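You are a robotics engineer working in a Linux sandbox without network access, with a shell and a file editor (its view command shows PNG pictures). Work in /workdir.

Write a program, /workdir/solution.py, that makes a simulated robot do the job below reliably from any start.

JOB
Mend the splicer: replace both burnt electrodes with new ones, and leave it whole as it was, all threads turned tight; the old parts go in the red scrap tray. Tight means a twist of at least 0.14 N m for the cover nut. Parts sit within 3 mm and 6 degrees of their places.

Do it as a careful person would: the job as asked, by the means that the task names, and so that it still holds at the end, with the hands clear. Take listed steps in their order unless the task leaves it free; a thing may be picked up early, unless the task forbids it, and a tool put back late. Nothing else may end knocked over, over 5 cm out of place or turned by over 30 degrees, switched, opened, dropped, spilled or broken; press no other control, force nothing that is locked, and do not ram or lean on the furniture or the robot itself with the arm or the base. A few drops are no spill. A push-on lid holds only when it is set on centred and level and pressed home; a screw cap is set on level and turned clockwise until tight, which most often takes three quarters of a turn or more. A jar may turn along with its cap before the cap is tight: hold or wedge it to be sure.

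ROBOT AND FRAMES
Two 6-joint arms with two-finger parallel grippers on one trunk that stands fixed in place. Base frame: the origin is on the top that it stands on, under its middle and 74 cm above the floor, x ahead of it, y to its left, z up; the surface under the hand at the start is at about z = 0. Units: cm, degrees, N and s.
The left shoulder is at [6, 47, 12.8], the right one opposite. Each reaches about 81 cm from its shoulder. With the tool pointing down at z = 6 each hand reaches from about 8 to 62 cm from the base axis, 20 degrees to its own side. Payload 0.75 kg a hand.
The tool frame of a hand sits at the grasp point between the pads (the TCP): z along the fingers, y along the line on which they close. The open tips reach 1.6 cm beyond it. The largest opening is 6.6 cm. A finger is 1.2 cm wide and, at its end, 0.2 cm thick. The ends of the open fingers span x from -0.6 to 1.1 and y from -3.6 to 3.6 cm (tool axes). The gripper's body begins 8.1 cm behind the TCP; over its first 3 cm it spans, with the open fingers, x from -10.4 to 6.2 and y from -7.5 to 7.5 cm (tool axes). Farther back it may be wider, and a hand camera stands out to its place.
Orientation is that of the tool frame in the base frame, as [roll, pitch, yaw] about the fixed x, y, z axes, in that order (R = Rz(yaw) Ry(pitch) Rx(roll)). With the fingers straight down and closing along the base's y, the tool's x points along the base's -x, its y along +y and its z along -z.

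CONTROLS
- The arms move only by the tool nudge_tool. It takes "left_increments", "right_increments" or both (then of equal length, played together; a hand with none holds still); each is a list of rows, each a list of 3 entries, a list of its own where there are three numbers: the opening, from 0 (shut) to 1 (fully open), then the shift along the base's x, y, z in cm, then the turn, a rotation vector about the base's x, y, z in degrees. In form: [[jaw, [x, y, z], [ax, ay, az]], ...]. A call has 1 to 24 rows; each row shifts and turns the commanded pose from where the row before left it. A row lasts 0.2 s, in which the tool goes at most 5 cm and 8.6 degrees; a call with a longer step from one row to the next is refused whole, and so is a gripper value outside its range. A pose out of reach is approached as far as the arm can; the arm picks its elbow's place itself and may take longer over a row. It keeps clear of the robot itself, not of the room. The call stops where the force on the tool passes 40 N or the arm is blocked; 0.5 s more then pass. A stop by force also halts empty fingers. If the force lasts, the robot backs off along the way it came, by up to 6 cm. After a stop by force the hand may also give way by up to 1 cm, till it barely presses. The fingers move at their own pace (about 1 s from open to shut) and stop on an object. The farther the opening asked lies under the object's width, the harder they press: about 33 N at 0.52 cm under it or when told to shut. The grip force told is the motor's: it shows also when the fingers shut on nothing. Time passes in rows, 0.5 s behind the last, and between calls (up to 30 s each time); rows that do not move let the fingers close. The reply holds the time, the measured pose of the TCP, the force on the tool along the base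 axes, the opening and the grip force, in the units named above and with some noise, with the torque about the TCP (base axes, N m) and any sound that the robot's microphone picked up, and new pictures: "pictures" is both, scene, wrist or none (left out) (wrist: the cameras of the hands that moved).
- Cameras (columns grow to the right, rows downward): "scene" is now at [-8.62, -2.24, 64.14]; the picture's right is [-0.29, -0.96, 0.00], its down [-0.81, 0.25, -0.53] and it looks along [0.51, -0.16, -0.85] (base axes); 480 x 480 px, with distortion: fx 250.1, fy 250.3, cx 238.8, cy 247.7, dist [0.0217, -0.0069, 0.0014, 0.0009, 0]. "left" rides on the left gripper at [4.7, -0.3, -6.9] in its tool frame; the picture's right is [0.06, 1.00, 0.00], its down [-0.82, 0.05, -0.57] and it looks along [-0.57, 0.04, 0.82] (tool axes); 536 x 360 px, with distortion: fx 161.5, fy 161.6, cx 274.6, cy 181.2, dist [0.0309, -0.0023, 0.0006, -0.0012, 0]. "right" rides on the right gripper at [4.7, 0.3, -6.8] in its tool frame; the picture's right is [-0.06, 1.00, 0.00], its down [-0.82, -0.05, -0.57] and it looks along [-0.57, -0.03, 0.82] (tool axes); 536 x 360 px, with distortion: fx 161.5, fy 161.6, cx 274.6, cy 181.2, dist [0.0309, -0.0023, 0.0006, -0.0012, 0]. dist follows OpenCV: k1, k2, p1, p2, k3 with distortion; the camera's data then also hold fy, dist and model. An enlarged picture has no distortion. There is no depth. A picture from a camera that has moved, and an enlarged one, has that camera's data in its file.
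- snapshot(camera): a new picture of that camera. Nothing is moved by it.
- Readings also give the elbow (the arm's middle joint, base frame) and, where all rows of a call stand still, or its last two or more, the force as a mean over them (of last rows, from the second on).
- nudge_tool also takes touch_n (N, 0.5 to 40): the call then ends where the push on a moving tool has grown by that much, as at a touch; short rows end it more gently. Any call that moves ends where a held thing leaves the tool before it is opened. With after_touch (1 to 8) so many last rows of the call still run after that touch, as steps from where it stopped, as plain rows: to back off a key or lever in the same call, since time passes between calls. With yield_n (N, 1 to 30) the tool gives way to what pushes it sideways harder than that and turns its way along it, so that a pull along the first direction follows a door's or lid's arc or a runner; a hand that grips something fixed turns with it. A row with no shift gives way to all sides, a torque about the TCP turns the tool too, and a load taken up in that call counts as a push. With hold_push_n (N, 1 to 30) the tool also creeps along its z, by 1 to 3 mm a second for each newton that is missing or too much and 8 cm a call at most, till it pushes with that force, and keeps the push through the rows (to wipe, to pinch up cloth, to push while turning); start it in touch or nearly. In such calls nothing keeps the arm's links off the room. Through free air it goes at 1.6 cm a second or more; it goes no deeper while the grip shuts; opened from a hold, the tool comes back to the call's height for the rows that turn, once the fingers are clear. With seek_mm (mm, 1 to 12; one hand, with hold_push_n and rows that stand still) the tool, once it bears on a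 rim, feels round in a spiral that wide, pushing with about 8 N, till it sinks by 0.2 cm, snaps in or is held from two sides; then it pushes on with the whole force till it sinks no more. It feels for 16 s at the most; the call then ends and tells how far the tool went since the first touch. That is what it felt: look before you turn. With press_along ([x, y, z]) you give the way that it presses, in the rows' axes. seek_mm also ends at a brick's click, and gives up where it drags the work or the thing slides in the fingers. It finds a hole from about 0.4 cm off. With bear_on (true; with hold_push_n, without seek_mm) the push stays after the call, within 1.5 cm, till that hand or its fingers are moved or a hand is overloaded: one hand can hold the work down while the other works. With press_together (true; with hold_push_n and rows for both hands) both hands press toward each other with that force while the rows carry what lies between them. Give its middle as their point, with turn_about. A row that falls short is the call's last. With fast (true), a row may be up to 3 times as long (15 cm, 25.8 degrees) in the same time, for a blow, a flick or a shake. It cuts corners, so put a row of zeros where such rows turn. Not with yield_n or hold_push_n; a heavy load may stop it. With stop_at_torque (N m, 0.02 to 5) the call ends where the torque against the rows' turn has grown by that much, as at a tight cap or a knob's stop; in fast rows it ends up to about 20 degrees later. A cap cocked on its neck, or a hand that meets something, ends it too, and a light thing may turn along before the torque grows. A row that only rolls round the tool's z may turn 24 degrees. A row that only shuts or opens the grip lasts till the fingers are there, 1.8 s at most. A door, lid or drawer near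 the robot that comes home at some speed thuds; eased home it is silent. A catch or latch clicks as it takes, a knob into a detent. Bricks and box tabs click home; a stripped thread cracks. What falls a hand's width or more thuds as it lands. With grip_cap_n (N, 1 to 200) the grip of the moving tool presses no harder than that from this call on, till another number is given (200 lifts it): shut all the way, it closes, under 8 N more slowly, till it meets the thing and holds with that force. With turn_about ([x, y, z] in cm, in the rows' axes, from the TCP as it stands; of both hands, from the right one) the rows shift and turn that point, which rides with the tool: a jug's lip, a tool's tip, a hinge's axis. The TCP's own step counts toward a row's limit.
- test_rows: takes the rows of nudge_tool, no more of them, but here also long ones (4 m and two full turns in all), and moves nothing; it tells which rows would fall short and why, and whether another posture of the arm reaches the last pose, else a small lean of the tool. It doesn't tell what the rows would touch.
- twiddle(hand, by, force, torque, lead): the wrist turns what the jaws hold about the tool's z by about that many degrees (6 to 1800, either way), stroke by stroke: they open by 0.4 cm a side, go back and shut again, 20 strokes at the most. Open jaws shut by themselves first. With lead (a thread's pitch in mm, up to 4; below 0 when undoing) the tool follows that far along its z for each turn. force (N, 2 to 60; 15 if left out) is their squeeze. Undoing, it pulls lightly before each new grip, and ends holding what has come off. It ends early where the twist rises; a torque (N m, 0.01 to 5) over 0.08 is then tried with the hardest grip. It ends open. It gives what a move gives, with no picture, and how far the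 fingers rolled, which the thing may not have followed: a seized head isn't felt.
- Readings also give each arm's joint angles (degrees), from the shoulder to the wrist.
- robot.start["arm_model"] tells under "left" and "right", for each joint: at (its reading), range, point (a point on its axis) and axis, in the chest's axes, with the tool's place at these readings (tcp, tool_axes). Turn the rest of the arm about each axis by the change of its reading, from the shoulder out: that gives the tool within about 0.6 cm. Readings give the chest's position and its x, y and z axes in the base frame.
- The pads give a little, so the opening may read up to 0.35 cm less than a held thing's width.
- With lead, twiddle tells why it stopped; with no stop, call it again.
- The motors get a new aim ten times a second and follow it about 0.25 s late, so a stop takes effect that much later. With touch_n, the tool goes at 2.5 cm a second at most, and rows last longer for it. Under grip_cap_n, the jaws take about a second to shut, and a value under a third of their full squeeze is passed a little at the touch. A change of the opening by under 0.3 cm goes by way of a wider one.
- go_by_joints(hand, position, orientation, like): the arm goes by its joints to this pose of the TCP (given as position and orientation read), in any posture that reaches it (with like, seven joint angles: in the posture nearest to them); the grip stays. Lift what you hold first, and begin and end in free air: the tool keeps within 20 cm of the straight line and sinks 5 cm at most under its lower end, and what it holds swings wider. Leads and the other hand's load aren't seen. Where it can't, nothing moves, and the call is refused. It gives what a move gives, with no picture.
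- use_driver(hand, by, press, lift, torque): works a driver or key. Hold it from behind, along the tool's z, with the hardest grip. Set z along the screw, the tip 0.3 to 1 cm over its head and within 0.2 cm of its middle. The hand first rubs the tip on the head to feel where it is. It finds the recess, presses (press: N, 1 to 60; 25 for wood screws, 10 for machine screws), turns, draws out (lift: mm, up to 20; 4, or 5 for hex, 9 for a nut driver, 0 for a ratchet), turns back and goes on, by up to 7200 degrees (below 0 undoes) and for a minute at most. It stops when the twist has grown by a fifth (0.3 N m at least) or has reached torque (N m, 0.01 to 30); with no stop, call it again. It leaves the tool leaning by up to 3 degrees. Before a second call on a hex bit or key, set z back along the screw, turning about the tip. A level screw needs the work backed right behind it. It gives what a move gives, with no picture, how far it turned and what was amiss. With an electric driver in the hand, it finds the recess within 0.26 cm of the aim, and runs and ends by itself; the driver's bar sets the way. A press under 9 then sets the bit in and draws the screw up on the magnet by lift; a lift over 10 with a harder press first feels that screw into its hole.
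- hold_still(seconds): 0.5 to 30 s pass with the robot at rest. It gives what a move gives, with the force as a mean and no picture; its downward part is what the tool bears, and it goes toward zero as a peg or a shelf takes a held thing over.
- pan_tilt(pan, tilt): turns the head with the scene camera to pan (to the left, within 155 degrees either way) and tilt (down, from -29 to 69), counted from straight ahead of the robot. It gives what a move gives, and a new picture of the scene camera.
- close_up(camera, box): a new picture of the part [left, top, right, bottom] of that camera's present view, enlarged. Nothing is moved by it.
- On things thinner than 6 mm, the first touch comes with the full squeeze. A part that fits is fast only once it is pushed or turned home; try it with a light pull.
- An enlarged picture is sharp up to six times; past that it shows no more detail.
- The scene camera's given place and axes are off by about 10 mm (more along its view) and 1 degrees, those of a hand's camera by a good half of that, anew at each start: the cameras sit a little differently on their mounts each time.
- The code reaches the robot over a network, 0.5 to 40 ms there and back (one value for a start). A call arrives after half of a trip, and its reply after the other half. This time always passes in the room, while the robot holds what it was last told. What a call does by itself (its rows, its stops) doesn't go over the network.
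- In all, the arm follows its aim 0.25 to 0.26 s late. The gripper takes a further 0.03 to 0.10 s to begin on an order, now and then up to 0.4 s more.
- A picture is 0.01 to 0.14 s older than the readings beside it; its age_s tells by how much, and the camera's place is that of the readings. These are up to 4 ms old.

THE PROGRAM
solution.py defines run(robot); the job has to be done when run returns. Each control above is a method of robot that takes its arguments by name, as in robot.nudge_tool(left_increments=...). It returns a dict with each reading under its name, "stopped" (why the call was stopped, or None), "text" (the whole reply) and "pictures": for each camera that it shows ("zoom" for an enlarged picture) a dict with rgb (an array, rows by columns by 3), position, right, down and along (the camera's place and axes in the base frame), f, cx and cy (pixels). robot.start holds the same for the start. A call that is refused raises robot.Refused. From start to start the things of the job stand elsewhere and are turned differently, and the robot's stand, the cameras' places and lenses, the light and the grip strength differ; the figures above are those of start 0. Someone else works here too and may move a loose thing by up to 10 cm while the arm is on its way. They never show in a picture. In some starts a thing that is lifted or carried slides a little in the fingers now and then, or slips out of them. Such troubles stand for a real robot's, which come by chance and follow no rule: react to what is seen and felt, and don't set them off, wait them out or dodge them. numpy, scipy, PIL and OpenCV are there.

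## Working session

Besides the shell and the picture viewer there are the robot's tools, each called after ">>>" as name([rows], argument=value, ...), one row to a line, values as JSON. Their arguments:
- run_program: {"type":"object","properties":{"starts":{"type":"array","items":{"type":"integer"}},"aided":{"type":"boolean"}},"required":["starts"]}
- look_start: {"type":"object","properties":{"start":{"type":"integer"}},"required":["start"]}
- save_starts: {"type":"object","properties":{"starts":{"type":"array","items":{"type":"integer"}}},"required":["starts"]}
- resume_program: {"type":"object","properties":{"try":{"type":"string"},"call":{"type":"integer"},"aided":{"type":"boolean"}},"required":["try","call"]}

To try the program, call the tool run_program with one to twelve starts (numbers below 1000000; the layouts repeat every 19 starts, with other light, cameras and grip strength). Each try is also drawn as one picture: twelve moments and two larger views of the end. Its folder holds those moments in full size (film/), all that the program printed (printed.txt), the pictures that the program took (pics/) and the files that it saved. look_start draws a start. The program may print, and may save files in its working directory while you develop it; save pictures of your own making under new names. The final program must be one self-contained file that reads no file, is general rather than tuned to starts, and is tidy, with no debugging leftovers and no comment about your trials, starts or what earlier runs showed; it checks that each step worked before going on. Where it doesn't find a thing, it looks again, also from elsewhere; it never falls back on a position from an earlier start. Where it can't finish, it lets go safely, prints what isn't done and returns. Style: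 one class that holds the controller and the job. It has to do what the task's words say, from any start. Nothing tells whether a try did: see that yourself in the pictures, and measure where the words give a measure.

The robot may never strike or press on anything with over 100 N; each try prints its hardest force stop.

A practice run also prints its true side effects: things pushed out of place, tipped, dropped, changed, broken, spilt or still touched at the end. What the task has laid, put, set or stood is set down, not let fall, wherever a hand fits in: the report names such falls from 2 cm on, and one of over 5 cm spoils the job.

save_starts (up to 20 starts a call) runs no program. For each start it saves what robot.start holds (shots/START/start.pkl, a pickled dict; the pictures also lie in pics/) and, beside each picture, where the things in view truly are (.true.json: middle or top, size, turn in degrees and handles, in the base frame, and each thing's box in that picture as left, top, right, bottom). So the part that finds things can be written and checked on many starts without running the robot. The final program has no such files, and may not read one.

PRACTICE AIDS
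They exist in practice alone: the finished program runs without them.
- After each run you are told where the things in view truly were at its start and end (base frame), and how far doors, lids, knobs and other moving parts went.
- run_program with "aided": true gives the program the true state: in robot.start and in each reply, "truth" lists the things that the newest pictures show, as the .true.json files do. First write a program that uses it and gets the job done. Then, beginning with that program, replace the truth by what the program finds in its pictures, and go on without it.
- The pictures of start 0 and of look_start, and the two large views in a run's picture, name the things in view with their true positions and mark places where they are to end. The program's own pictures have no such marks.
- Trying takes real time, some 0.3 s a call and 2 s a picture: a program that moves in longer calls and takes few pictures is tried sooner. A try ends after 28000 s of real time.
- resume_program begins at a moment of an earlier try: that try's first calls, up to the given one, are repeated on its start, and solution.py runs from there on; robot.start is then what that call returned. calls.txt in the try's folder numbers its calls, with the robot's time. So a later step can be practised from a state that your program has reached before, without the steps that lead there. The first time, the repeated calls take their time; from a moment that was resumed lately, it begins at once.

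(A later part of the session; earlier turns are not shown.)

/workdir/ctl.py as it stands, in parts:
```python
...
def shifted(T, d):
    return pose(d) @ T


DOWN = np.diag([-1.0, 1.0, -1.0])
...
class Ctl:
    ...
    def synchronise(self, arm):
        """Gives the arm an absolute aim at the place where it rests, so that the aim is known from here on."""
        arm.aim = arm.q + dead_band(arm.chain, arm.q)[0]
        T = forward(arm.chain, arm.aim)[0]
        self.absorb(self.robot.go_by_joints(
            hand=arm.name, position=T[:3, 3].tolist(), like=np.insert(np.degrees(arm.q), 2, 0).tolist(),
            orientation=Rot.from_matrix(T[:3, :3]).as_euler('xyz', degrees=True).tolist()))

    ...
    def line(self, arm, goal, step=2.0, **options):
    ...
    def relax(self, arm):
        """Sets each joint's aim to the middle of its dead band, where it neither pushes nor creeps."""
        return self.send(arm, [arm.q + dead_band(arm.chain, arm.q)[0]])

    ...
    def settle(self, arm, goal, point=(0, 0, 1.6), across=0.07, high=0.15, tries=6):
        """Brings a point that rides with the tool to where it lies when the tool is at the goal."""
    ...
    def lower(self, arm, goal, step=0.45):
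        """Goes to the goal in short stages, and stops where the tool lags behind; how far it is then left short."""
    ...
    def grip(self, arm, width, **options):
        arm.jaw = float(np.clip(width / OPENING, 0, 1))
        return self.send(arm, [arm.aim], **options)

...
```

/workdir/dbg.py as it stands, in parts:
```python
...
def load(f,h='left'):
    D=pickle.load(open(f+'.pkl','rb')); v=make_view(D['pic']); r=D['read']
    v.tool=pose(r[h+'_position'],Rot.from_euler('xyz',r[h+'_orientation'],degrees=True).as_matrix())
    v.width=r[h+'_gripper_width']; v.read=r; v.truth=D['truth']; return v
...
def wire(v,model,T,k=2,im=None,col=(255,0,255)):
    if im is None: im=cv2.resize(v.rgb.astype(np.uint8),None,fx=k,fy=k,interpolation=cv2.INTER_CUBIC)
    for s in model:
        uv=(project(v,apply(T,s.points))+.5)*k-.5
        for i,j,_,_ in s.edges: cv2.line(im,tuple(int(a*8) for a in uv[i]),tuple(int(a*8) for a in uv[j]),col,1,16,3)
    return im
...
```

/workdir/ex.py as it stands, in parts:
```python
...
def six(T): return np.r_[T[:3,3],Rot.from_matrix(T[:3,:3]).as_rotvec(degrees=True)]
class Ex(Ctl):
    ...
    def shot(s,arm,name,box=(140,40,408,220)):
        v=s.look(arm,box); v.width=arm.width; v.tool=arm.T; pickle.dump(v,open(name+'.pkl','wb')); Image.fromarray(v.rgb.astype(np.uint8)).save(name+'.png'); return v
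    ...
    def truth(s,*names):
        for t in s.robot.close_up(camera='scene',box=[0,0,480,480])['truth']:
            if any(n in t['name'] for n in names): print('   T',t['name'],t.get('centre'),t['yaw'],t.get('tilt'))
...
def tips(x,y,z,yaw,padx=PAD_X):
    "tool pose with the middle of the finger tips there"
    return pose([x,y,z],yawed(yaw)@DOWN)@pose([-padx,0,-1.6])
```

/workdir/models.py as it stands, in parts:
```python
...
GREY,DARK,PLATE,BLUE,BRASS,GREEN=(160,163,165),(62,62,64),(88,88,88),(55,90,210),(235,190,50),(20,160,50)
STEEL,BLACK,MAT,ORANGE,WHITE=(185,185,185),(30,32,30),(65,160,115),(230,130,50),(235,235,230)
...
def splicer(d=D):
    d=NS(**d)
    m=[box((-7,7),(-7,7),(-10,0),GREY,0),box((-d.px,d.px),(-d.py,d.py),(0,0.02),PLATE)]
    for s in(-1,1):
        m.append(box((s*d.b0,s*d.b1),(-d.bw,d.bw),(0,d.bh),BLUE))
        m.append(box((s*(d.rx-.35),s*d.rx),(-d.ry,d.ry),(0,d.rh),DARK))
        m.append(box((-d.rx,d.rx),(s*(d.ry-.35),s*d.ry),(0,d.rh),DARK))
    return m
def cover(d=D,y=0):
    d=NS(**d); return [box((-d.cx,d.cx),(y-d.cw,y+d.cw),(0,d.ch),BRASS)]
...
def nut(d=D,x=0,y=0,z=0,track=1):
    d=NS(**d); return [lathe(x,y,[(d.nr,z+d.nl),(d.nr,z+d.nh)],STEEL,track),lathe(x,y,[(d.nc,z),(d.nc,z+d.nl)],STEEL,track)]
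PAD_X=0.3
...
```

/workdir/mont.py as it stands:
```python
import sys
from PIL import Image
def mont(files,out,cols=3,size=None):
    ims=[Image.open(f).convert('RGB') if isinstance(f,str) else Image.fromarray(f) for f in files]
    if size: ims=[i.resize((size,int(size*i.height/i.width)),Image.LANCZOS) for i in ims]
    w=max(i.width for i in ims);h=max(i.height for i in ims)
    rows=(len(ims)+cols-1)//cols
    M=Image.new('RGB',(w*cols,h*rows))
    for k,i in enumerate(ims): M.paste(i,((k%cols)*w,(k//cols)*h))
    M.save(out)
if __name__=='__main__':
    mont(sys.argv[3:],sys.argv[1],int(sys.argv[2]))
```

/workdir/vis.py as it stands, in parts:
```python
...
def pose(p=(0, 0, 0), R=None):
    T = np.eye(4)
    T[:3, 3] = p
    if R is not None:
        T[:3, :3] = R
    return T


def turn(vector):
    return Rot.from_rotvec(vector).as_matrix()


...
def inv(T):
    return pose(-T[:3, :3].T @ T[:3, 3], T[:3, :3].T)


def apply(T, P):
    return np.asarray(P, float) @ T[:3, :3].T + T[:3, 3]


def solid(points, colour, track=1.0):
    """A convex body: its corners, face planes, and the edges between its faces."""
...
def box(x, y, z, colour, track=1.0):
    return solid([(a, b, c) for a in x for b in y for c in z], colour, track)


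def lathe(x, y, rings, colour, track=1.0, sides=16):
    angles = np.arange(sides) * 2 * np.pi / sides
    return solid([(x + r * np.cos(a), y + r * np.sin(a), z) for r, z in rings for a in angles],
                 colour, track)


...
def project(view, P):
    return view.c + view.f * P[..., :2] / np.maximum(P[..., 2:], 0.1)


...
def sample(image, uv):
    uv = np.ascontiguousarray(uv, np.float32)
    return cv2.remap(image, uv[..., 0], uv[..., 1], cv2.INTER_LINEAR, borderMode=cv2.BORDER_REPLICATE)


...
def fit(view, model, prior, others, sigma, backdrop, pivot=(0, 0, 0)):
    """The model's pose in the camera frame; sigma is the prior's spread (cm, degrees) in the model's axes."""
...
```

>>> resume_program(try="015_start0", call=153, aided=true)

```text
start 0: the program ran to its end; ended at 331 s after 57 calls; force stops 0; side effects: none; picture: runs/017_start0/film.png
truly, at the start (base frame, cm): splicer body middle [18.7, 2.2, 6.3], turned -89.0 degrees; new electrode middle [11.6, -15.7, 0.6], turned -150.0 degrees; new electrode middle [24.8, -9.0, 0.6], turned -50.0 degrees; wind hood middle [18.8, 2.2, 12.9], turned -89.0 degrees; red scrap tray top [19.5, -27.0, 0.4], turned -90.0 degrees; leaflet middle [39.8, -12.6, 13.3], turned -91.0 degrees; red scrap tray middle [19.5, -27.0, 1.3], turned -90.0 degrees; electrode holder middle [6.0, -23.5, 0.5], turned -90.0 degrees
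truly, at the end (base frame, cm): splicer body middle [19.3, 2.9, 6.3], turned -83.0 degrees; new electrode middle [11.6, -15.7, 0.6], turned -150.0 degrees; electrode cover middle [16.7, 2.6, 10.9], turned -83.0 degrees; new electrode middle [24.8, -9.0, 0.6], turned -50.0 degrees; electrode cover middle [5.3, 15.6, 0.9], turned -90.0 degrees; mirror bridge middle [29.4, 26.5, 0.5], turned -90.0 degrees; cover nut middle [16.9, 0.8, 12.6], turned -83.0 degrees; cover nut middle [6.9, 23.8, 0.9], turned 98.0 degrees; wind hood middle [18.4, 24.4, 2.9], turned -90.0 degrees; burnt electrode middle [17.5, 2.7, 10.6], turned -83.0 degrees; burnt electrode middle [21.2, 3.1, 10.6], turned 97.0 degrees; red scrap tray top [19.5, -27.0, 0.4], turned -90.0 degrees; leaflet middle [39.8, -12.6, 13.3], turned -91.0 degrees; red scrap tray middle [19.5, -27.0, 1.3], turned -90.0 degrees; electrode holder middle [6.0, -23.5, 0.5], turned -90.0 degrees
sync 271.9 [22.61, 1.74, 17.1] [-178.1, 0.6, -92.1] F [3.1, -8.0, 2.6] T [0.25, -0.02, 0.06] w 2.04 33.0 
   lower 1 [-0.11  0.18  0.01] [-0.9 -0.4  4.2]
   lower 2 [-0.15  0.11 -0.06] [ 0.3 -1.5  4. ]
   lower 3 [-0.15  0.15 -0.42] [ 0.8  4.4 21.3]
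short 2.1758131087207575
 281.8 [7.37, 23.93, 2.77] [-179.3, 1.6, -135.2] F [-0.1, -2.1, -0.8] T [-0.06, 0.05, 0.02] w 2.04 33.2 
   T cover nut [16.9, 0.8, 12.6] -83.0 0
   T cover nut [6.9, 23.8, 0.9] 98.0 1
   T cover nut [16.9, 0.8, 12.6] -83.0 0
   T cover nut [6.9, 23.8, 0.9] 98.0 0
c0 q 0.93 [ 19.87   3.17  10.06   2.02   0.29 -82.13] tool in S [-0.27  2.72  3.61  0.36 -0.38 90.26]
   settle 0 [ 0.04 -0.24 -1.22] 0.54
   settle 1 [-0.04  0.1  -0.03] 0.32
   settle 2 [0.08 0.07 0.15] 0.21
   settle 3 [ 0.04 -0.02  0.09] 0.24
   settle 0 [-0.04  0.05  0.07] 0.06
grip 296.7 [22.9, 3.48, 12.46] [178.6, 1.4, -172.3] F [2.5, -6.0, 3.8] T [0.33, 0.08, 0.0] w 5.22 33.1 
   lower 1 [-0.05 -0.06  0.06] [ 1.1 -2.3 -5.7]
   lower 2 [-0.01 -0.05  0.12] [ 0.9 -1.9 -5.5]
   lower 3 [0.02 0.01 0.05] [ 1.2 -0.9 -5.3]
short 0.017880946031866646
 302.6 [22.83, 3.39, 15.44] [178.5, 1.5, -172.3] F [-2.7, 4.5, -3.2] T [-0.19, 0.02, -0.02] w 5.22 33.4 
   T splicer body [19.3, 2.9, 6.3] -83.0 0
   T electrode cover [16.7, 2.6, 10.9] -83.0 0
   T electrode cover [22.0, 3.1, 13.9] -83.0 0
   T cover nut [16.9, 0.8, 12.6] -83.0 0
   T cover nut [6.9, 23.8, 0.9] 98.0 0
   T burnt electrode [17.5, 2.7, 10.6] -83.0 0
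   T burnt electrode [21.2, 3.1, 10.6] 97.0 0
   lower 1 [ 0.01  0.15 -0.02] [ 0.1 -1.   3.9]
   lower 2 [ 0.04  0.07 -0.03] [-0.6 -1.6  4.7]
   lower 3 [ 0.05  0.13 -0.09] [-0.6 -0.5  4.2]
   lower 4 [ 0.07  0.19 -0.53] [ 0.7  3.9 23.7]
short 1.8919366982833712
 313.6 [6.21, 15.69, 2.48] [179.1, 1.5, 179.7] F [1.0, 0.3, -1.0] T [-0.12, 0.15, 0.05] w 5.22 33.1 
   T electrode cover [16.7, 2.6, 10.9] -83.0 0
   T electrode cover [5.3, 15.6, 0.9] -90.0 0
   T cover nut [16.9, 0.8, 12.6] -83.0 0
   T cover nut [6.9, 23.8, 0.9] 98.0 0
s0 q 0.97 [ 19.86   3.22  10.08   1.96   0.32 -82.08] tool in S [ 0.07  3.02  4.14  0.57  0.36 90.  ]
s1 q 0.84 [ 19.83   3.25  10.07   1.77   0.13 -82.09] tool in S [  0.25   2.79   4.15   0.07  -0.25 179.99]
s2 q 0.87 [ 19.88   3.17  10.07   1.69   0.03 -82.18] tool in S [-0.16  2.73  4.04  0.25  0.47  0.07]
```

```bash
cd /workdir; cd runs/017_start0; head -12 printed.txt; tail -3 calls.txt; python3 ../../mont.py /tmp/m.png 3 n0.png n1.png n2.png c0.png c0z.png c1.png c2.png c3.png c4.png;  python3 ../../mont.py /tmp/m2.png 2 s0.png s0z.png s1.png s1z.png s2.png s2z.png
```

```text
sync 271.9 [22.61, 1.74, 17.1] [-178.1, 0.6, -92.1] F [3.1, -8.0, 2.6] T [0.25, -0.02, 0.06] w 2.04 33.0 
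   lower 1 [-0.11  0.18  0.01] [-0.9 -0.4  4.2]
   lower 2 [-0.15  0.11 -0.06] [ 0.3 -1.5  4. ]
   lower 3 [-0.15  0.15 -0.42] [ 0.8  4.4 21.3]
short 2.1758131087207575
 281.8 [7.37, 23.93, 2.77] [-179.3, 1.6, -135.2] F [-0.1, -2.1, -0.8] T [-0.06, 0.05, 0.02] w 2.04 33.2 
   T cover nut [16.9, 0.8, 12.6] -83.0 0
   T cover nut [6.9, 23.8, 0.9] 98.0 1
   T cover nut [16.9, 0.8, 12.6] -83.0 0
   T cover nut [6.9, 23.8, 0.9] 98.0 0
c0 q 0.93 [ 19.87   3.17  10.06   2.02   0.29 -82.13] tool in S [-0.27  2.72  3.61  0.36 -0.38 90.26]
   settle 0 [ 0.04 -0.24 -1.22] 0.54
208 330.9 s nudge_tool
209 330.9 s close_up
210 331.4 s close_up
```

View /tmp/m.png

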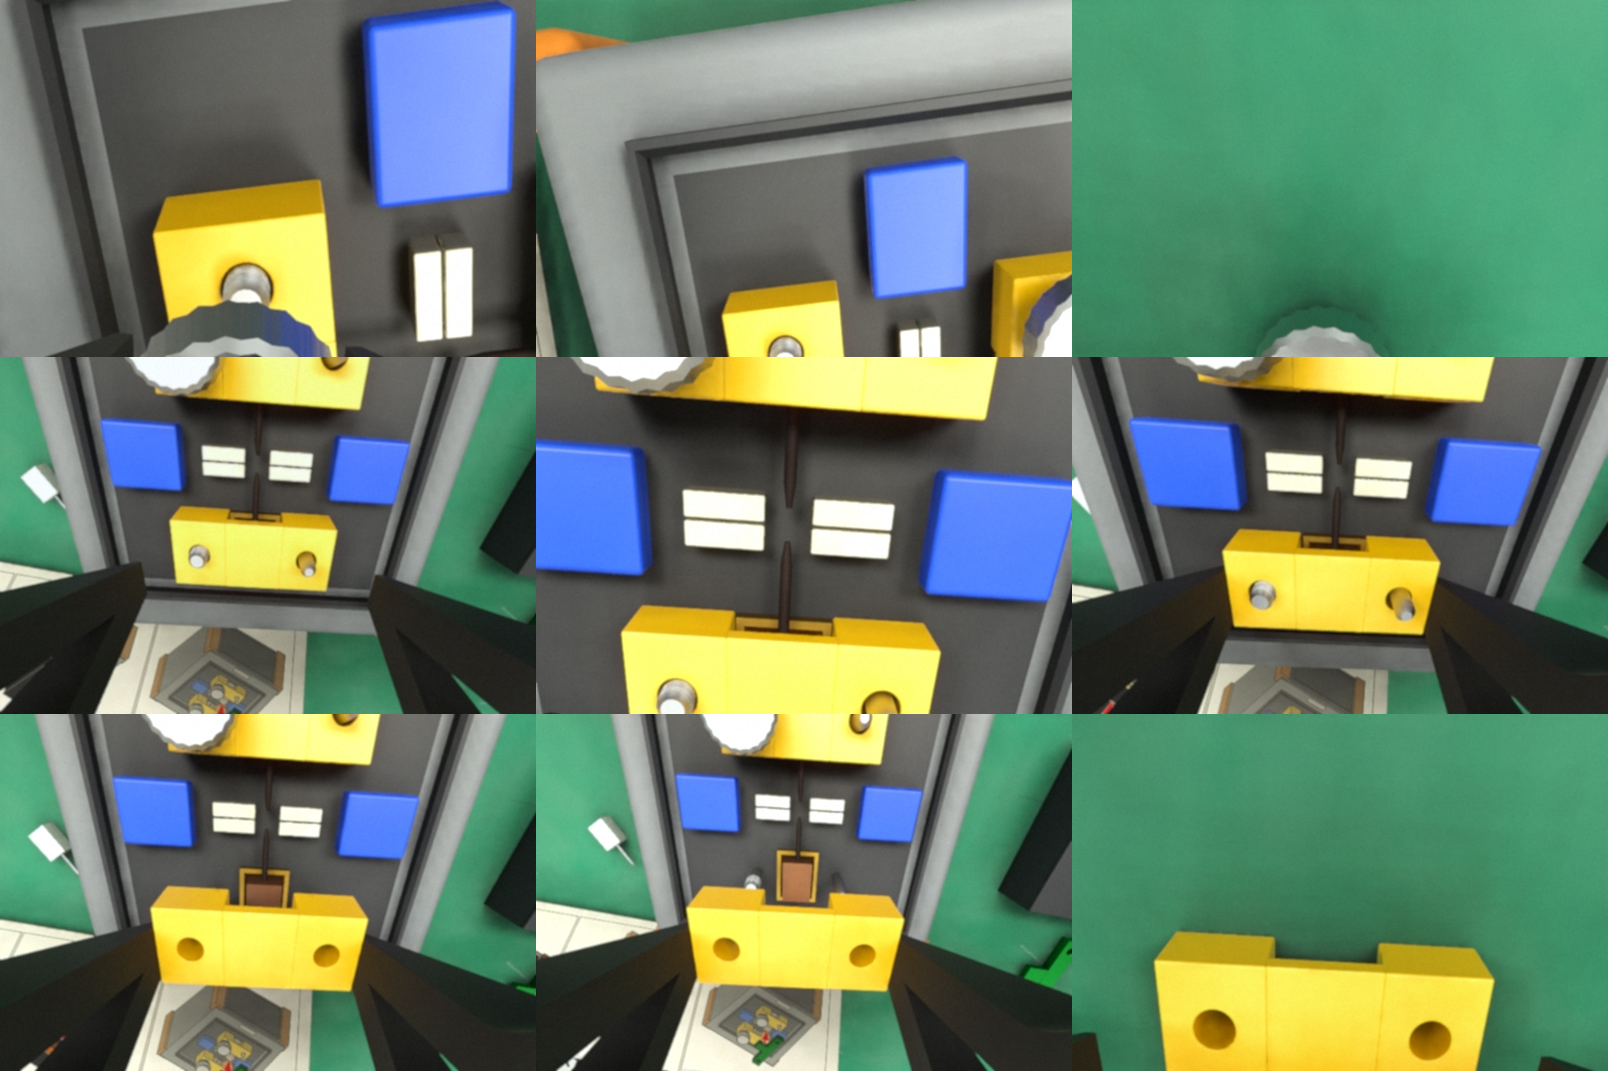

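View /tmp/m2.png

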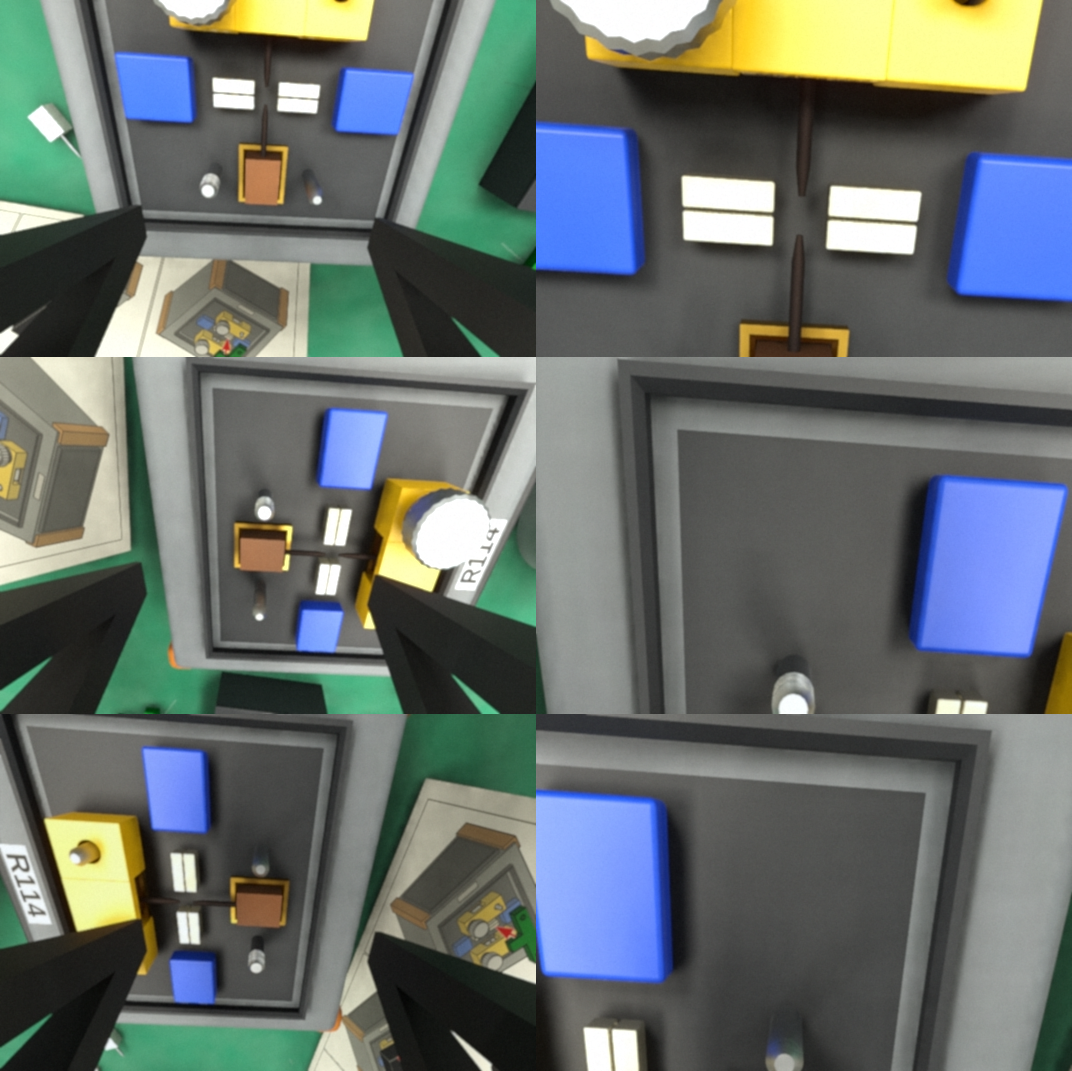

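```bash
cd /workdir; cat > t9.py <<'E'
from dbg import *
from PIL import Image
import mont
S=pose([19.86,3.22,10.08],turn(np.radians([1.9,.2,-82.1])));d=D
base=splicer()+cover(d,-2.7)+nut(d,1.8,-2.7,1.7)
extra=[box((-.6,.6),(1.9,3.5),(0,1.2),MAT),box((-.9,.9),(1.6,3.8),(0,.4),MAT),lathe(1.8,2.7,[(.3,0),(.3,2.3),(.17,2.6)],MAT,sides=8),lathe(-1.8,2.7,[(.2,0),(.2,2.3),(.12,2.6)],MAT,sides=8),
 lathe(0,0,[(.1,0),(.1,.01)],MAT,sides=4)]
ims=[];V=[]
for n in('s0','s1','s2'):
    v=pickle.load(open('runs/017_start0/%s.pkl'%n,'rb'))
    r=fit(v,base,inv(v.T)@S,[v.hand],[.2]*3+[1]*3,MAT,[0,0,3]);v.S=r.T;V.append(v)
    c=project(v,apply(r.T,[0,2.3,1]))
    k=4;x0,y0=int(c[0]-75),int(c[1]-62)
    im=cv2.resize(v.rgb.astype(np.uint8),None,fx=k,fy=k,interpolation=cv2.INTER_CUBIC)
    im=(255*(im/255.)**.7).astype(np.uint8)
    cr=lambda m:m[y0*k:(y0+124)*k,x0*k:(x0+150)*k].copy()
    ims+=[cr(im),cr(wire(v,extra,r.T,k,im))];print(n,x0,y0)
pickle.dump(V,open('/tmp/V.pkl','wb'))
mont.mont(ims,'/tmp/m.png',2)
E
python3 t9.py
```

```text
s0 187 107
s1 197 135
s2 172 132
```

View /tmp/m.png

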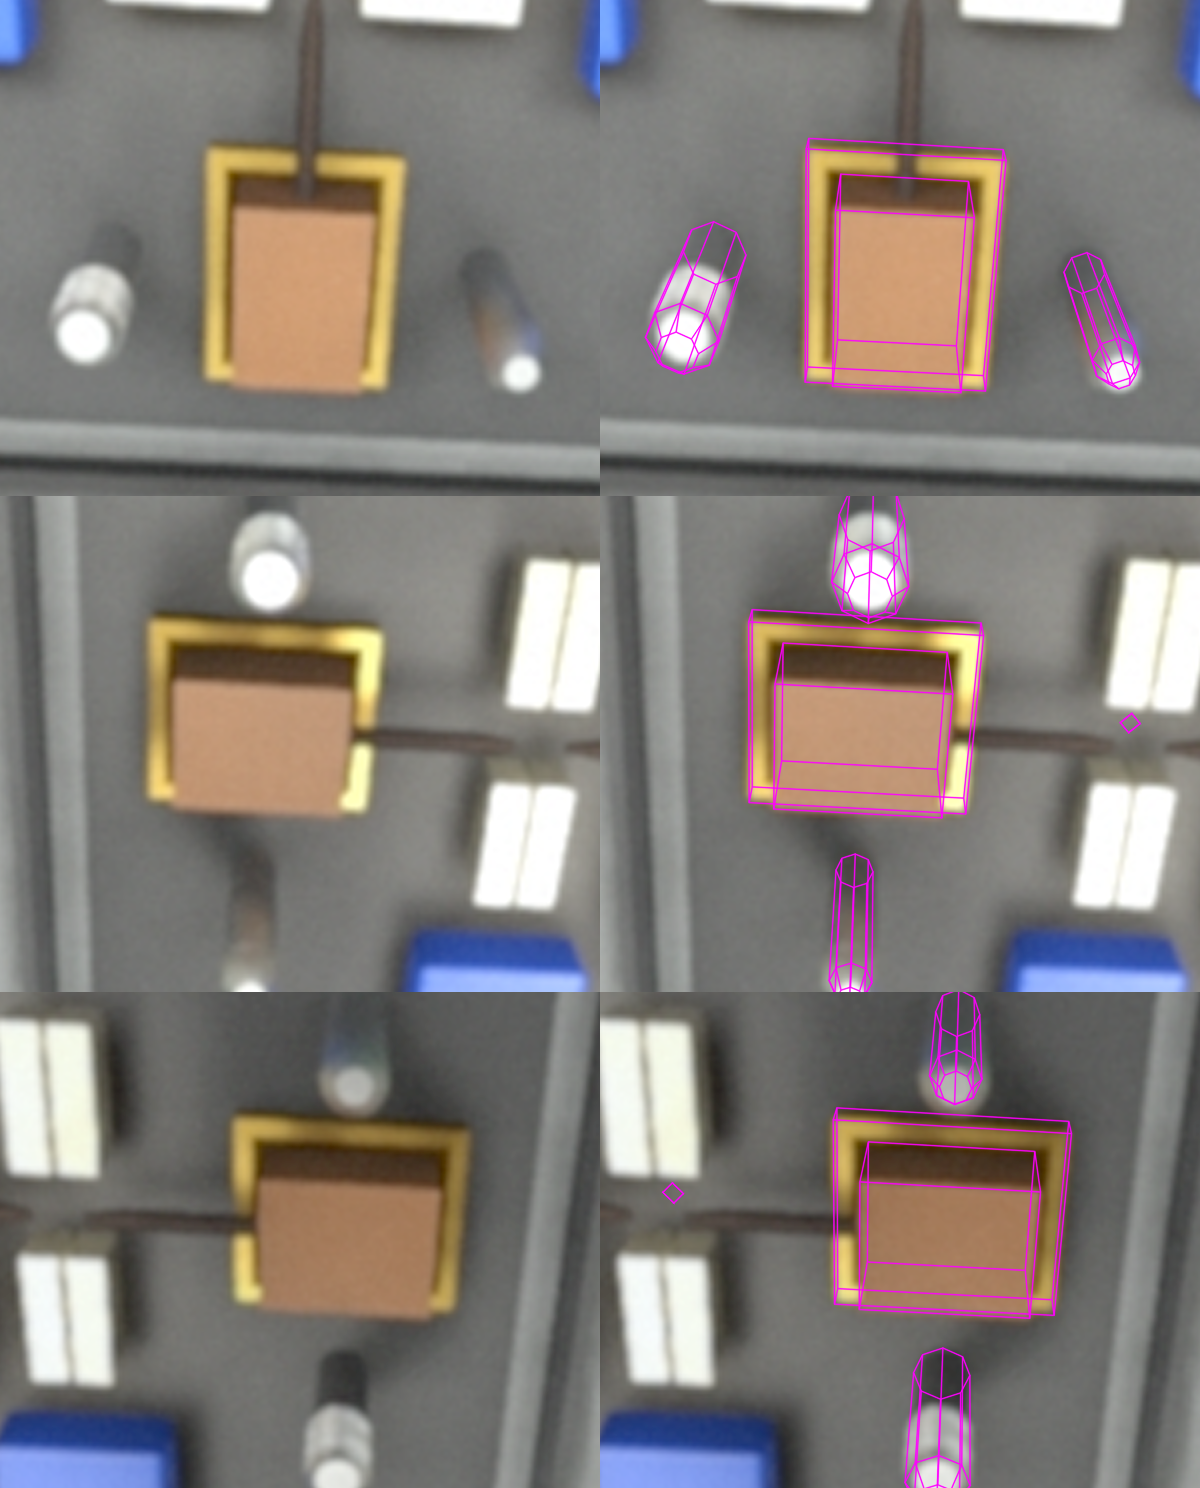

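```bash
cd /workdir; cat > t10.py <<'E'
from dbg import *
V=pickle.load(open('/tmp/V.pkl','rb'))
from scipy.optimize import least_squares
# needle centre line: darkest/reddest across
rows=[]
for v in V:
    for Y in np.arange(.6,1.5,.1):
        p=project(v,apply(v.S,[0,Y,.65]));t=project(v,apply(v.S,[0,Y+.1,.65]))-p;t/=np.linalg.norm(t);n=np.array([-t[1],t[0]])
        o=np.arange(-8,8.01,.25);pr=sum(sample(v.rgb,(p+o[:,None]*n+k*t)[None])[0] for k in(-1,0,1))/3
        w=np.maximum(np.median(pr[:,2])-pr[:,2]-4,0);c=(w*o).sum()/w.sum()
        rows.append((v,Y,p+c*n,n,(w>w.max()/2).sum()*.25/np.linalg.norm(project(v,apply(v.S,[0,Y+.1,.65]))-p)*.1))
r=least_squares(lambda x:[(project(v,apply(v.S,[x[0],Y,x[1]]))-p)@n for v,Y,p,n,w in rows],[0,.6]);print(r.x,r.fun.std(),np.array([x[4] for x in rows]))
def tri(pts):
    r=least_squares(lambda P:np.concatenate([project(v,apply(v.S,P))-(np.array(p)/4+o-.375) for v,p,o in zip(V,pts,[(187,107),(197,135),(172,132)]) if p]),[0,2,1]);print(r.x,r.fun)
tri([(84,336),(270,580-496),(337,1480-992)])
tri([(520,372),(250,998-496),(354,1086-992)])
tri([(235,207),(175,678-496),(261,1178-992)][:1]+[(351,686-496),(253,1308-992)])
tri([(207,146),(383,630-496),(233,1300-992)])
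tri([(405,157),(366,811-496),(233,1117-992)])
E
python3 t10.py; cd runs/017_start0; python3 - <<'E'
from PIL import Image
import sys; sys.path.insert(0,'/workdir'); import mont,numpy as np
a=Image.open('c2.png').crop((130,140,400,290)).resize((1080,600),Image.BICUBIC)
b=Image.open('c3.png').crop((30,80,120,170)).resize((600,600),Image.BICUBIC)
mont.mont([np.array(a),np.array(b)],'/tmp/m.png',2)
E
```

```text
[0.01 0.67] 1.1801931124676246 [0.18 0.19 0.18 0.19 0.18 0.19 0.19 0.19 0.2  0.04 0.16 0.19 0.19 0.19 0.19 0.18 0.18 0.19 0.08 0.01 0.17 0.18 0.17 0.17 0.16 0.15 0.15]
[1.8  2.7  2.22] [-0.3  -0.13 -0.06  0.2   0.11 -0.11]
[-1.8   2.69  2.58] [ 0.17  0.13  0.11 -0.17 -0.01  0.03]
[0.62 1.89 1.12] [-0.53 -0.45  0.69  0.57  1.25 -0.08]
[0.91 1.59 0.29] [-0.29 -0.27  0.03  0.29  0.36 -0.03]
[-0.9   1.59  0.33] [ 0.06  0.02 -0.08 -0.05 -0.09  0.02]
```

View /tmp/m.png

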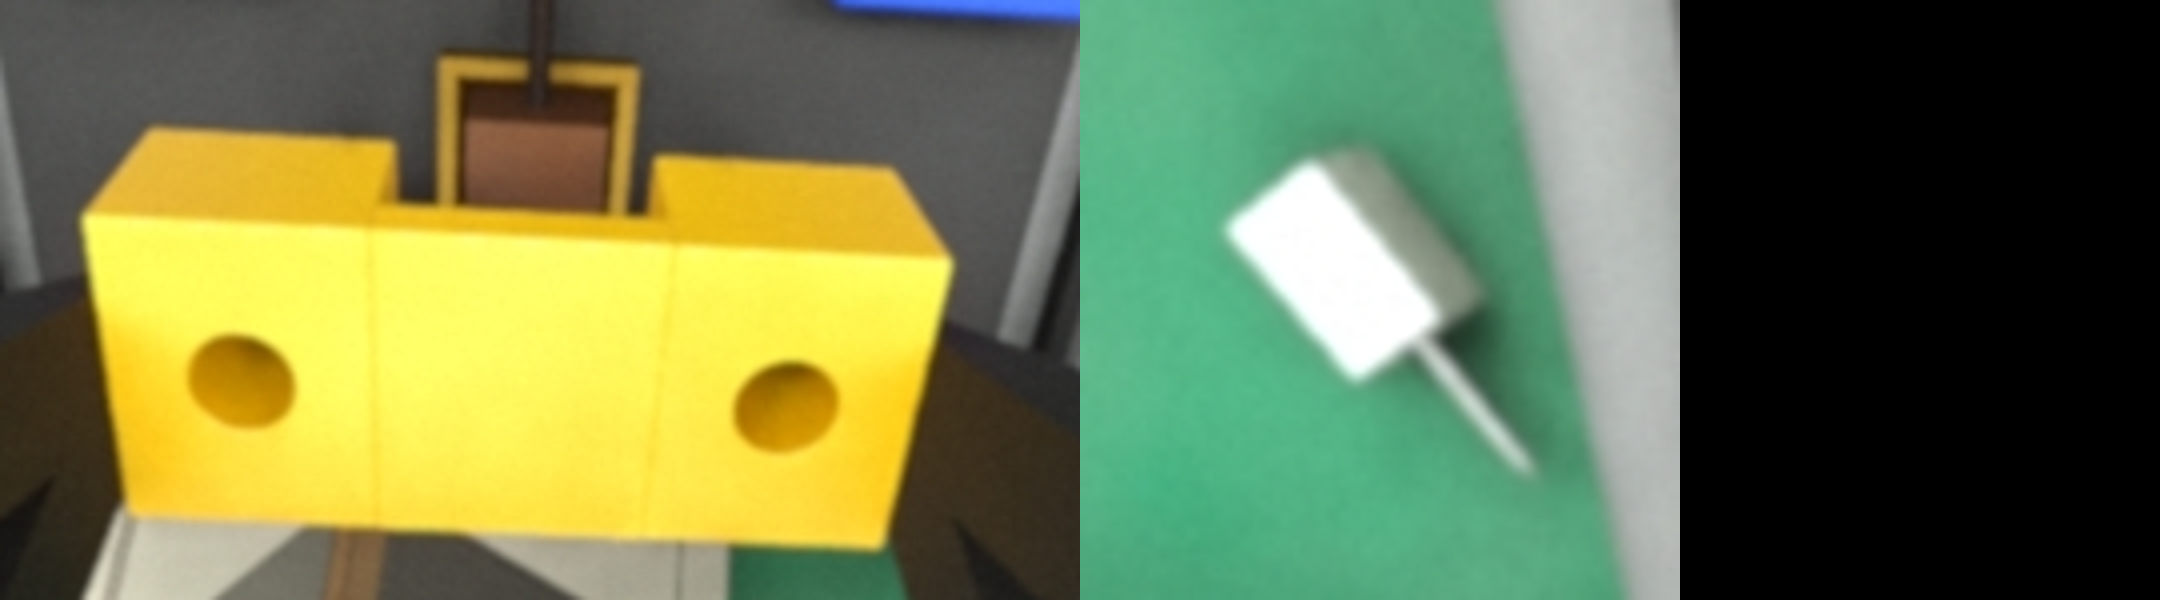

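```bash
cd /workdir; cat >> models.py <<'E'
BROWN,SOOT,CREAM,WHITE=(170,105,70),(50,35,30),(250,250,235),(245,245,240)
def deck():
    m=splicer()
    for s in(-1,1):
        m.append(box((s*.4,s*1.7),(-.42,.42),(0,.55),CREAM))
        for a in(-1,1):
            m.append(box((a*.7,a*.9),(s*1.6,s*3.8),(0,.3),BRASS))
            m.append(box((-.9,.9),(s*2.7+a*.9,s*2.7+a*1.1),(0,.3),BRASS))
        m.append(lathe(1.8,s*2.7,[(.3,0),(.3,2.0),(.2,2.22)],STEEL,0,8))
        m.append(lathe(-1.8,s*2.7,[(.25,0),(.25,2.4),(.15,2.6)],STEEL,0,8))
    return m
def electrode(block=WHITE,needle=WHITE):
    return [box((-.6,.6),(-.8,.8),(0,1.2),block),solid([(r*np.cos(a),y,.62+r*np.sin(a)) for a in np.arange(6)*np.pi/3 for r,y in((.09,-.8),(.09,-2.05),(.04,-2.4))],needle)]
def cover2():
    return [box((s*.97,s*2.68),(-1.1,1.1),(0,1.7),BRASS) for s in(-1,1)]+[box((-.97,.97),(-1.1,1.1),(1.3,1.7),BRASS)]
def placed(model,T):
    return [NS(**{**vars(s),'points':apply(T,s.points),'planes':s.planes@inv(T)}) for s in model]
E
cat > solution.py <<'E'
import sys,time; sys.path.insert(0,'/workdir')
from ex import *
def run(robot):
    c=Ex(robot);a=c.arms['left'];c.synchronise(a);c.verbose=False
    S=pose([19.88,3.17,10.07],turn(np.radians([1.7,0,-82.18])));d=D
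    base=deck()+placed(cover2(),pose([0,-2.7,0]))+nut(d,1.8,-2.7,1.7)
    E=electrode(BROWN,SOOT);seat=pose([0,2.7,0])
    def both(name,model,P,sig,held):
        nonlocal S
        v=c.shot(a,name);iv=inv(v.T)
        r=fit(v,base,iv@S,[v.hand,(model,iv@P)],[.15]*3+[.6]*3,MAT,[0,0,3]);S=v.T@r.T
        p=fit(v,model,iv@P,[v.hand,(base,r.T)],sig,MAT,[0,0,.8]);P=v.T@p.T
        print(name,'q %.2f %.2f'%(r.quality,p.quality),'part in S',six(inv(S)@P),'tips in S',six(inv(S)@a.T@pose([PAD_X,0,1.6],DOWN)),'w',a.width)
        return P
    c.grip(a,2.3)
    c.line(a,S@tips(0,2.7,2.9,0));c.settle(a,S@tips(0,2.7,2.9,0))
    P=both('a0',E,S@seat,[.1,.1,.1,2,2,2],0)
    c.line(a,S@tips(0,2.7,1.4,0),step=.5);c.settle(a,S@tips(0,2.7,1.4,0));c.line(a,S@tips(0,2.7,.9,0),step=.25);c.settle(a,S@tips(0,2.7,.9,0),across=.15,high=.06);c.relax(a)
    P=both('a1',E,S@seat,[.1,.1,.1,2,2,2],0)
    c.grip(a,0,grip_cap_n=20)
    P=both('a2',E,P,[.1,.1,.1,2,2,2],0);H=inv(a.T)@P
    for k,(dx,dy) in enumerate(((0,0),(.12,0),(0,.15),(.2,0),(0,-.25),(0,0))):
        c.line(a,shifted(a.T,S[:3,2]*.65),step=.25)
        P=both('b%d'%k,E,a.T@H,[.1,.1,.1,2,2,2],1);H=inv(a.T)@P
        G=S@seat@pose([dx,dy,.6])@inv(H);c.settle(a,G,H[:3,3],across=.05)
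        print('before',six(inv(S)@a.T@H))
        sh=c.lower(a,shifted(G,-S[:3,2]*.75),step=.4)
        print('off',dx,dy,'short',sh,'by reading',six(inv(S)@a.T@H))
        P=both('c%d'%k,E,a.T@H,[.1,.1,.1,2,2,2],1);H=inv(a.T)@P
    c.grip(a,2.3);P=both('d0',E,S@seat,[.1,.1,.1,2,2,2],0)
    c.line(a,shifted(a.T,[0,0,2]),step=.5);P=both('d1',E,S@seat,[.1,.1,.1,2,2,2],0);c.truth('burnt','body')
E
```

```text
(no output)
```

>>> resume_program(try="017_start0", call=208, aided=true)

```text
start 0: the program ran to its end; ended at 409 s after 84 calls; force stops 0; side effects: none; picture: runs/018_start0/film.png
truly, at the start (base frame, cm): splicer body middle [18.7, 2.2, 6.3], turned -89.0 degrees; new electrode middle [11.6, -15.7, 0.6], turned -150.0 degrees; new electrode middle [24.8, -9.0, 0.6], turned -50.0 degrees; wind hood middle [18.8, 2.2, 12.9], turned -89.0 degrees; red scrap tray top [19.5, -27.0, 0.4], turned -90.0 degrees; leaflet middle [39.8, -12.6, 13.3], turned -91.0 degrees; red scrap tray middle [19.5, -27.0, 1.3], turned -90.0 degrees; electrode holder middle [6.0, -23.5, 0.5], turned -90.0 degrees
truly, at the end (base frame, cm): splicer body middle [19.3, 2.9, 6.3], turned -83.0 degrees; new electrode middle [11.6, -15.7, 0.6], turned -150.0 degrees; electrode cover middle [16.7, 2.6, 10.9], turned -83.0 degrees; new electrode middle [24.8, -9.0, 0.6], turned -50.0 degrees; electrode cover middle [5.3, 15.6, 0.9], turned -90.0 degrees; mirror bridge middle [29.4, 26.5, 0.5], turned -90.0 degrees; cover nut middle [16.9, 0.8, 12.6], turned -83.0 degrees; cover nut middle [6.9, 23.8, 0.9], turned 98.0 degrees; wind hood middle [18.4, 24.4, 2.9], turned -90.0 degrees; burnt electrode middle [17.5, 2.7, 10.6], turned -83.0 degrees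; burnt electrode middle [21.2, 3.1, 10.6], turned 97.0 degrees; red scrap tray top [19.5, -27.0, 0.4], turned -90.0 degrees; leaflet middle [39.8, -12.6, 13.3], turned -91.0 degrees; red scrap tray middle [19.5, -27.0, 1.3], turned -90.0 degrees; electrode holder middle [6.0, -23.5, 0.5], turned -90.0 degrees
18  0.25] tips in S [-0.22  2.72  1.46  0.19  0.45 -0.08] w 1.51
before [-0.03  2.66  0.6  -0.18  0.12  0.15]
off 0 0 short 0.26298330805305886 by reading [ 0.06  2.7   0.11  0.12 -0.38  0.15]
c0 q 0.83 0.63 part in S [ 0.05  2.74  0.12  0.38 -0.5   0.02] tips in S [-0.15  2.72  1.04 -1.03  1.17 -0.14] w 1.51
b1 q 0.78 0.92 part in S [ 0.01  2.79  0.65  0.15 -0.16  0.13] tips in S [-0.19  2.77  1.58 -1.02  1.31 -0.1 ] w 1.51
before [0.09 2.73 0.56 0.05 0.04 0.03]
off 0.12 0 short 0.3394816091296624 by reading [ 0.15  2.71  0.19 -0.06 -0.16  0.24]
c1 q 0.83 0.97 part in S [ 0.15  2.72  0.18  0.1  -0.18  0.4 ] tips in S [-0.04  2.7   1.09 -1.25  1.27  0.11] w 1.51
b2 q 0.77 0.97 part in S [ 0.16  2.75  0.84 -0.03 -0.04  0.31] tips in S [-0.02  2.73  1.76 -1.11  1.41 -0.01] w 1.51
before [-0.02  2.82  0.61 -0.13  0.06  0.01]
off 0 0.15 short 0.26387922580894846 by reading [ 0.11  2.73  0.11  0.07 -0.24 -0.09]
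c2 q 0.82 0.87 part in S [ 0.11  2.75  0.11  0.3  -0.65 -0.14] tips in S [-0.09  2.73  1.03 -1.07  1.21 -0.34] w 1.51
b3 q 0.79 0.92 part in S [ 0.13  2.79  0.67  0.07 -0.43 -0.06] tips in S [-0.06  2.78  1.61 -0.97  1.31 -0.29] w 1.51
before [0.17 2.72 0.6  0.07 0.07 0.13]
off 0.2 0 short 0.4473769082965563 by reading [ 0.37  2.76  0.3   0.17 -0.73  0.14]
c3 q 0.82 0.96 part in S [ 0.35  2.74  0.29  0.36 -0.71  0.53] tips in S [ 0.12  2.74  1.2  -0.93  0.9   0.04] w 1.51
b4 q 0.78 0.98 part in S [ 0.34  2.74  0.8   0.88 -0.61  0.42] tips in S [ 0.13  2.71  1.72 -0.85  0.93 -0.02] w 1.51
before [ 0.05  2.58  0.72  0.19 -0.22 -0.07]
off 0 -0.25 short 0.32547535583924225 by reading [ 0.12  2.58  0.16  0.19 -0.31  0.23]
c4 q 0.81 0.92 part in S [ 0.11  2.61  0.15  0.35 -0.2   0.24] tips in S [-0.1   2.6   1.07 -1.63  1.26 -0.22] w 1.51
b5 q 0.78 0.94 part in S [ 0.09  2.6   0.7   0.72 -0.23  0.38] tips in S [-0.12  2.59  1.65 -1.52  1.42 -0.31] w 1.51
before [ 0.01  2.71  0.54 -0.07 -0.03 -0.1 ]
off 0 0 short 0.2616722981479394 by reading [ 0.1   2.74  0.11 -0.07 -0.23 -0.  ]
c5 q 0.78 0.86 part in S [ 0.1   2.76  0.13  0.1  -0.55 -0.  ] tips in S [-0.13  2.77  1.06 -2.36  1.35 -0.62] w 1.51
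d0 q 0.82 0.87 part in S [ 0.02  2.73  0.02  0.31 -0.81  0.42] tips in S [-0.15  2.78  1.07 -2.37  1.31 -0.6 ] w 2.32
d1 q 0.79 0.82 part in S [ 0.04  2.73  0.03 -0.47 -0.96 -0.03] tips in S [-0.14  2.76  3.04 -2.47  1.63 -0.65] w 2.32
   T splicer body [19.3, 2.9, 6.3] -83.0 0
   T burnt electrode [17.5, 2.7, 10.6] -83.0 0
   T burnt electrode [21.2, 3.1, 10.6] 97.0 0
```

```bash
cd /workdir; cd runs/018_start0; head -12 printed.txt; tail -3 calls.txt; python3 ../../mont.py /tmp/m.png 3 a0.png a1.png a2.png b0.png c0.png c3.png c4.png d0.png d1.png
```

```text
a0 q 0.82 0.91 part in S [ 0.01  2.69  0.01 -0.13 -1.16  0.32] tips in S [-0.03  2.78  2.89  0.16 -0.11 -0.08] w 2.32
a1 q 0.88 0.91 part in S [ 0.04  2.73  0.01  0.33 -1.09  0.99] tips in S [-0.14  2.73  0.85  0.09  0.09  0.14] w 2.32
a2 q 0.84 0.92 part in S [ 0.01  2.73 -0.01  1.05 -1.07  0.19] tips in S [-0.24  2.71  0.87  0.13  0.19 -0.01] w 1.51
b0 q 0.82 0.97 part in S [-0.01  2.72  0.54  1.32 -1.18  0.25] tips in S [-0.22  2.72  1.46  0.19  0.45 -0.08] w 1.51
before [-0.03  2.66  0.6  -0.18  0.12  0.15]
off 0 0 short 0.26298330805305886 by reading [ 0.06  2.7   0.11  0.12 -0.38  0.15]
c0 q 0.83 0.63 part in S [ 0.05  2.74  0.12  0.38 -0.5   0.02] tips in S [-0.15  2.72  1.04 -1.03  1.17 -0.14] w 1.51
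b1 q 0.78 0.92 part in S [ 0.01  2.79  0.65  0.15 -0.16  0.13] tips in S [-0.19  2.77  1.58 -1.02  1.31 -0.1 ] w 1.51
before [0.09 2.73 0.56 0.05 0.04 0.03]
off 0.12 0 short 0.3394816091296624 by reading [ 0.15  2.71  0.19 -0.06 -0.16  0.24]
c1 q 0.83 0.97 part in S [ 0.15  2.72  0.18  0.1  -0.18  0.4 ] tips in S [-0.04  2.7   1.09 -1.25  1.27  0.11] w 1.51
b2 q 0.77 0.97 part in S [ 0.16  2.75  0.84 -0.03 -0.04  0.31] tips in S [-0.02  2.73  1.76 -1.11  1.41 -0.01] w 1.51
290 408.7 s nudge_tool
291 408.8 s close_up
292 409.5 s close_up
```

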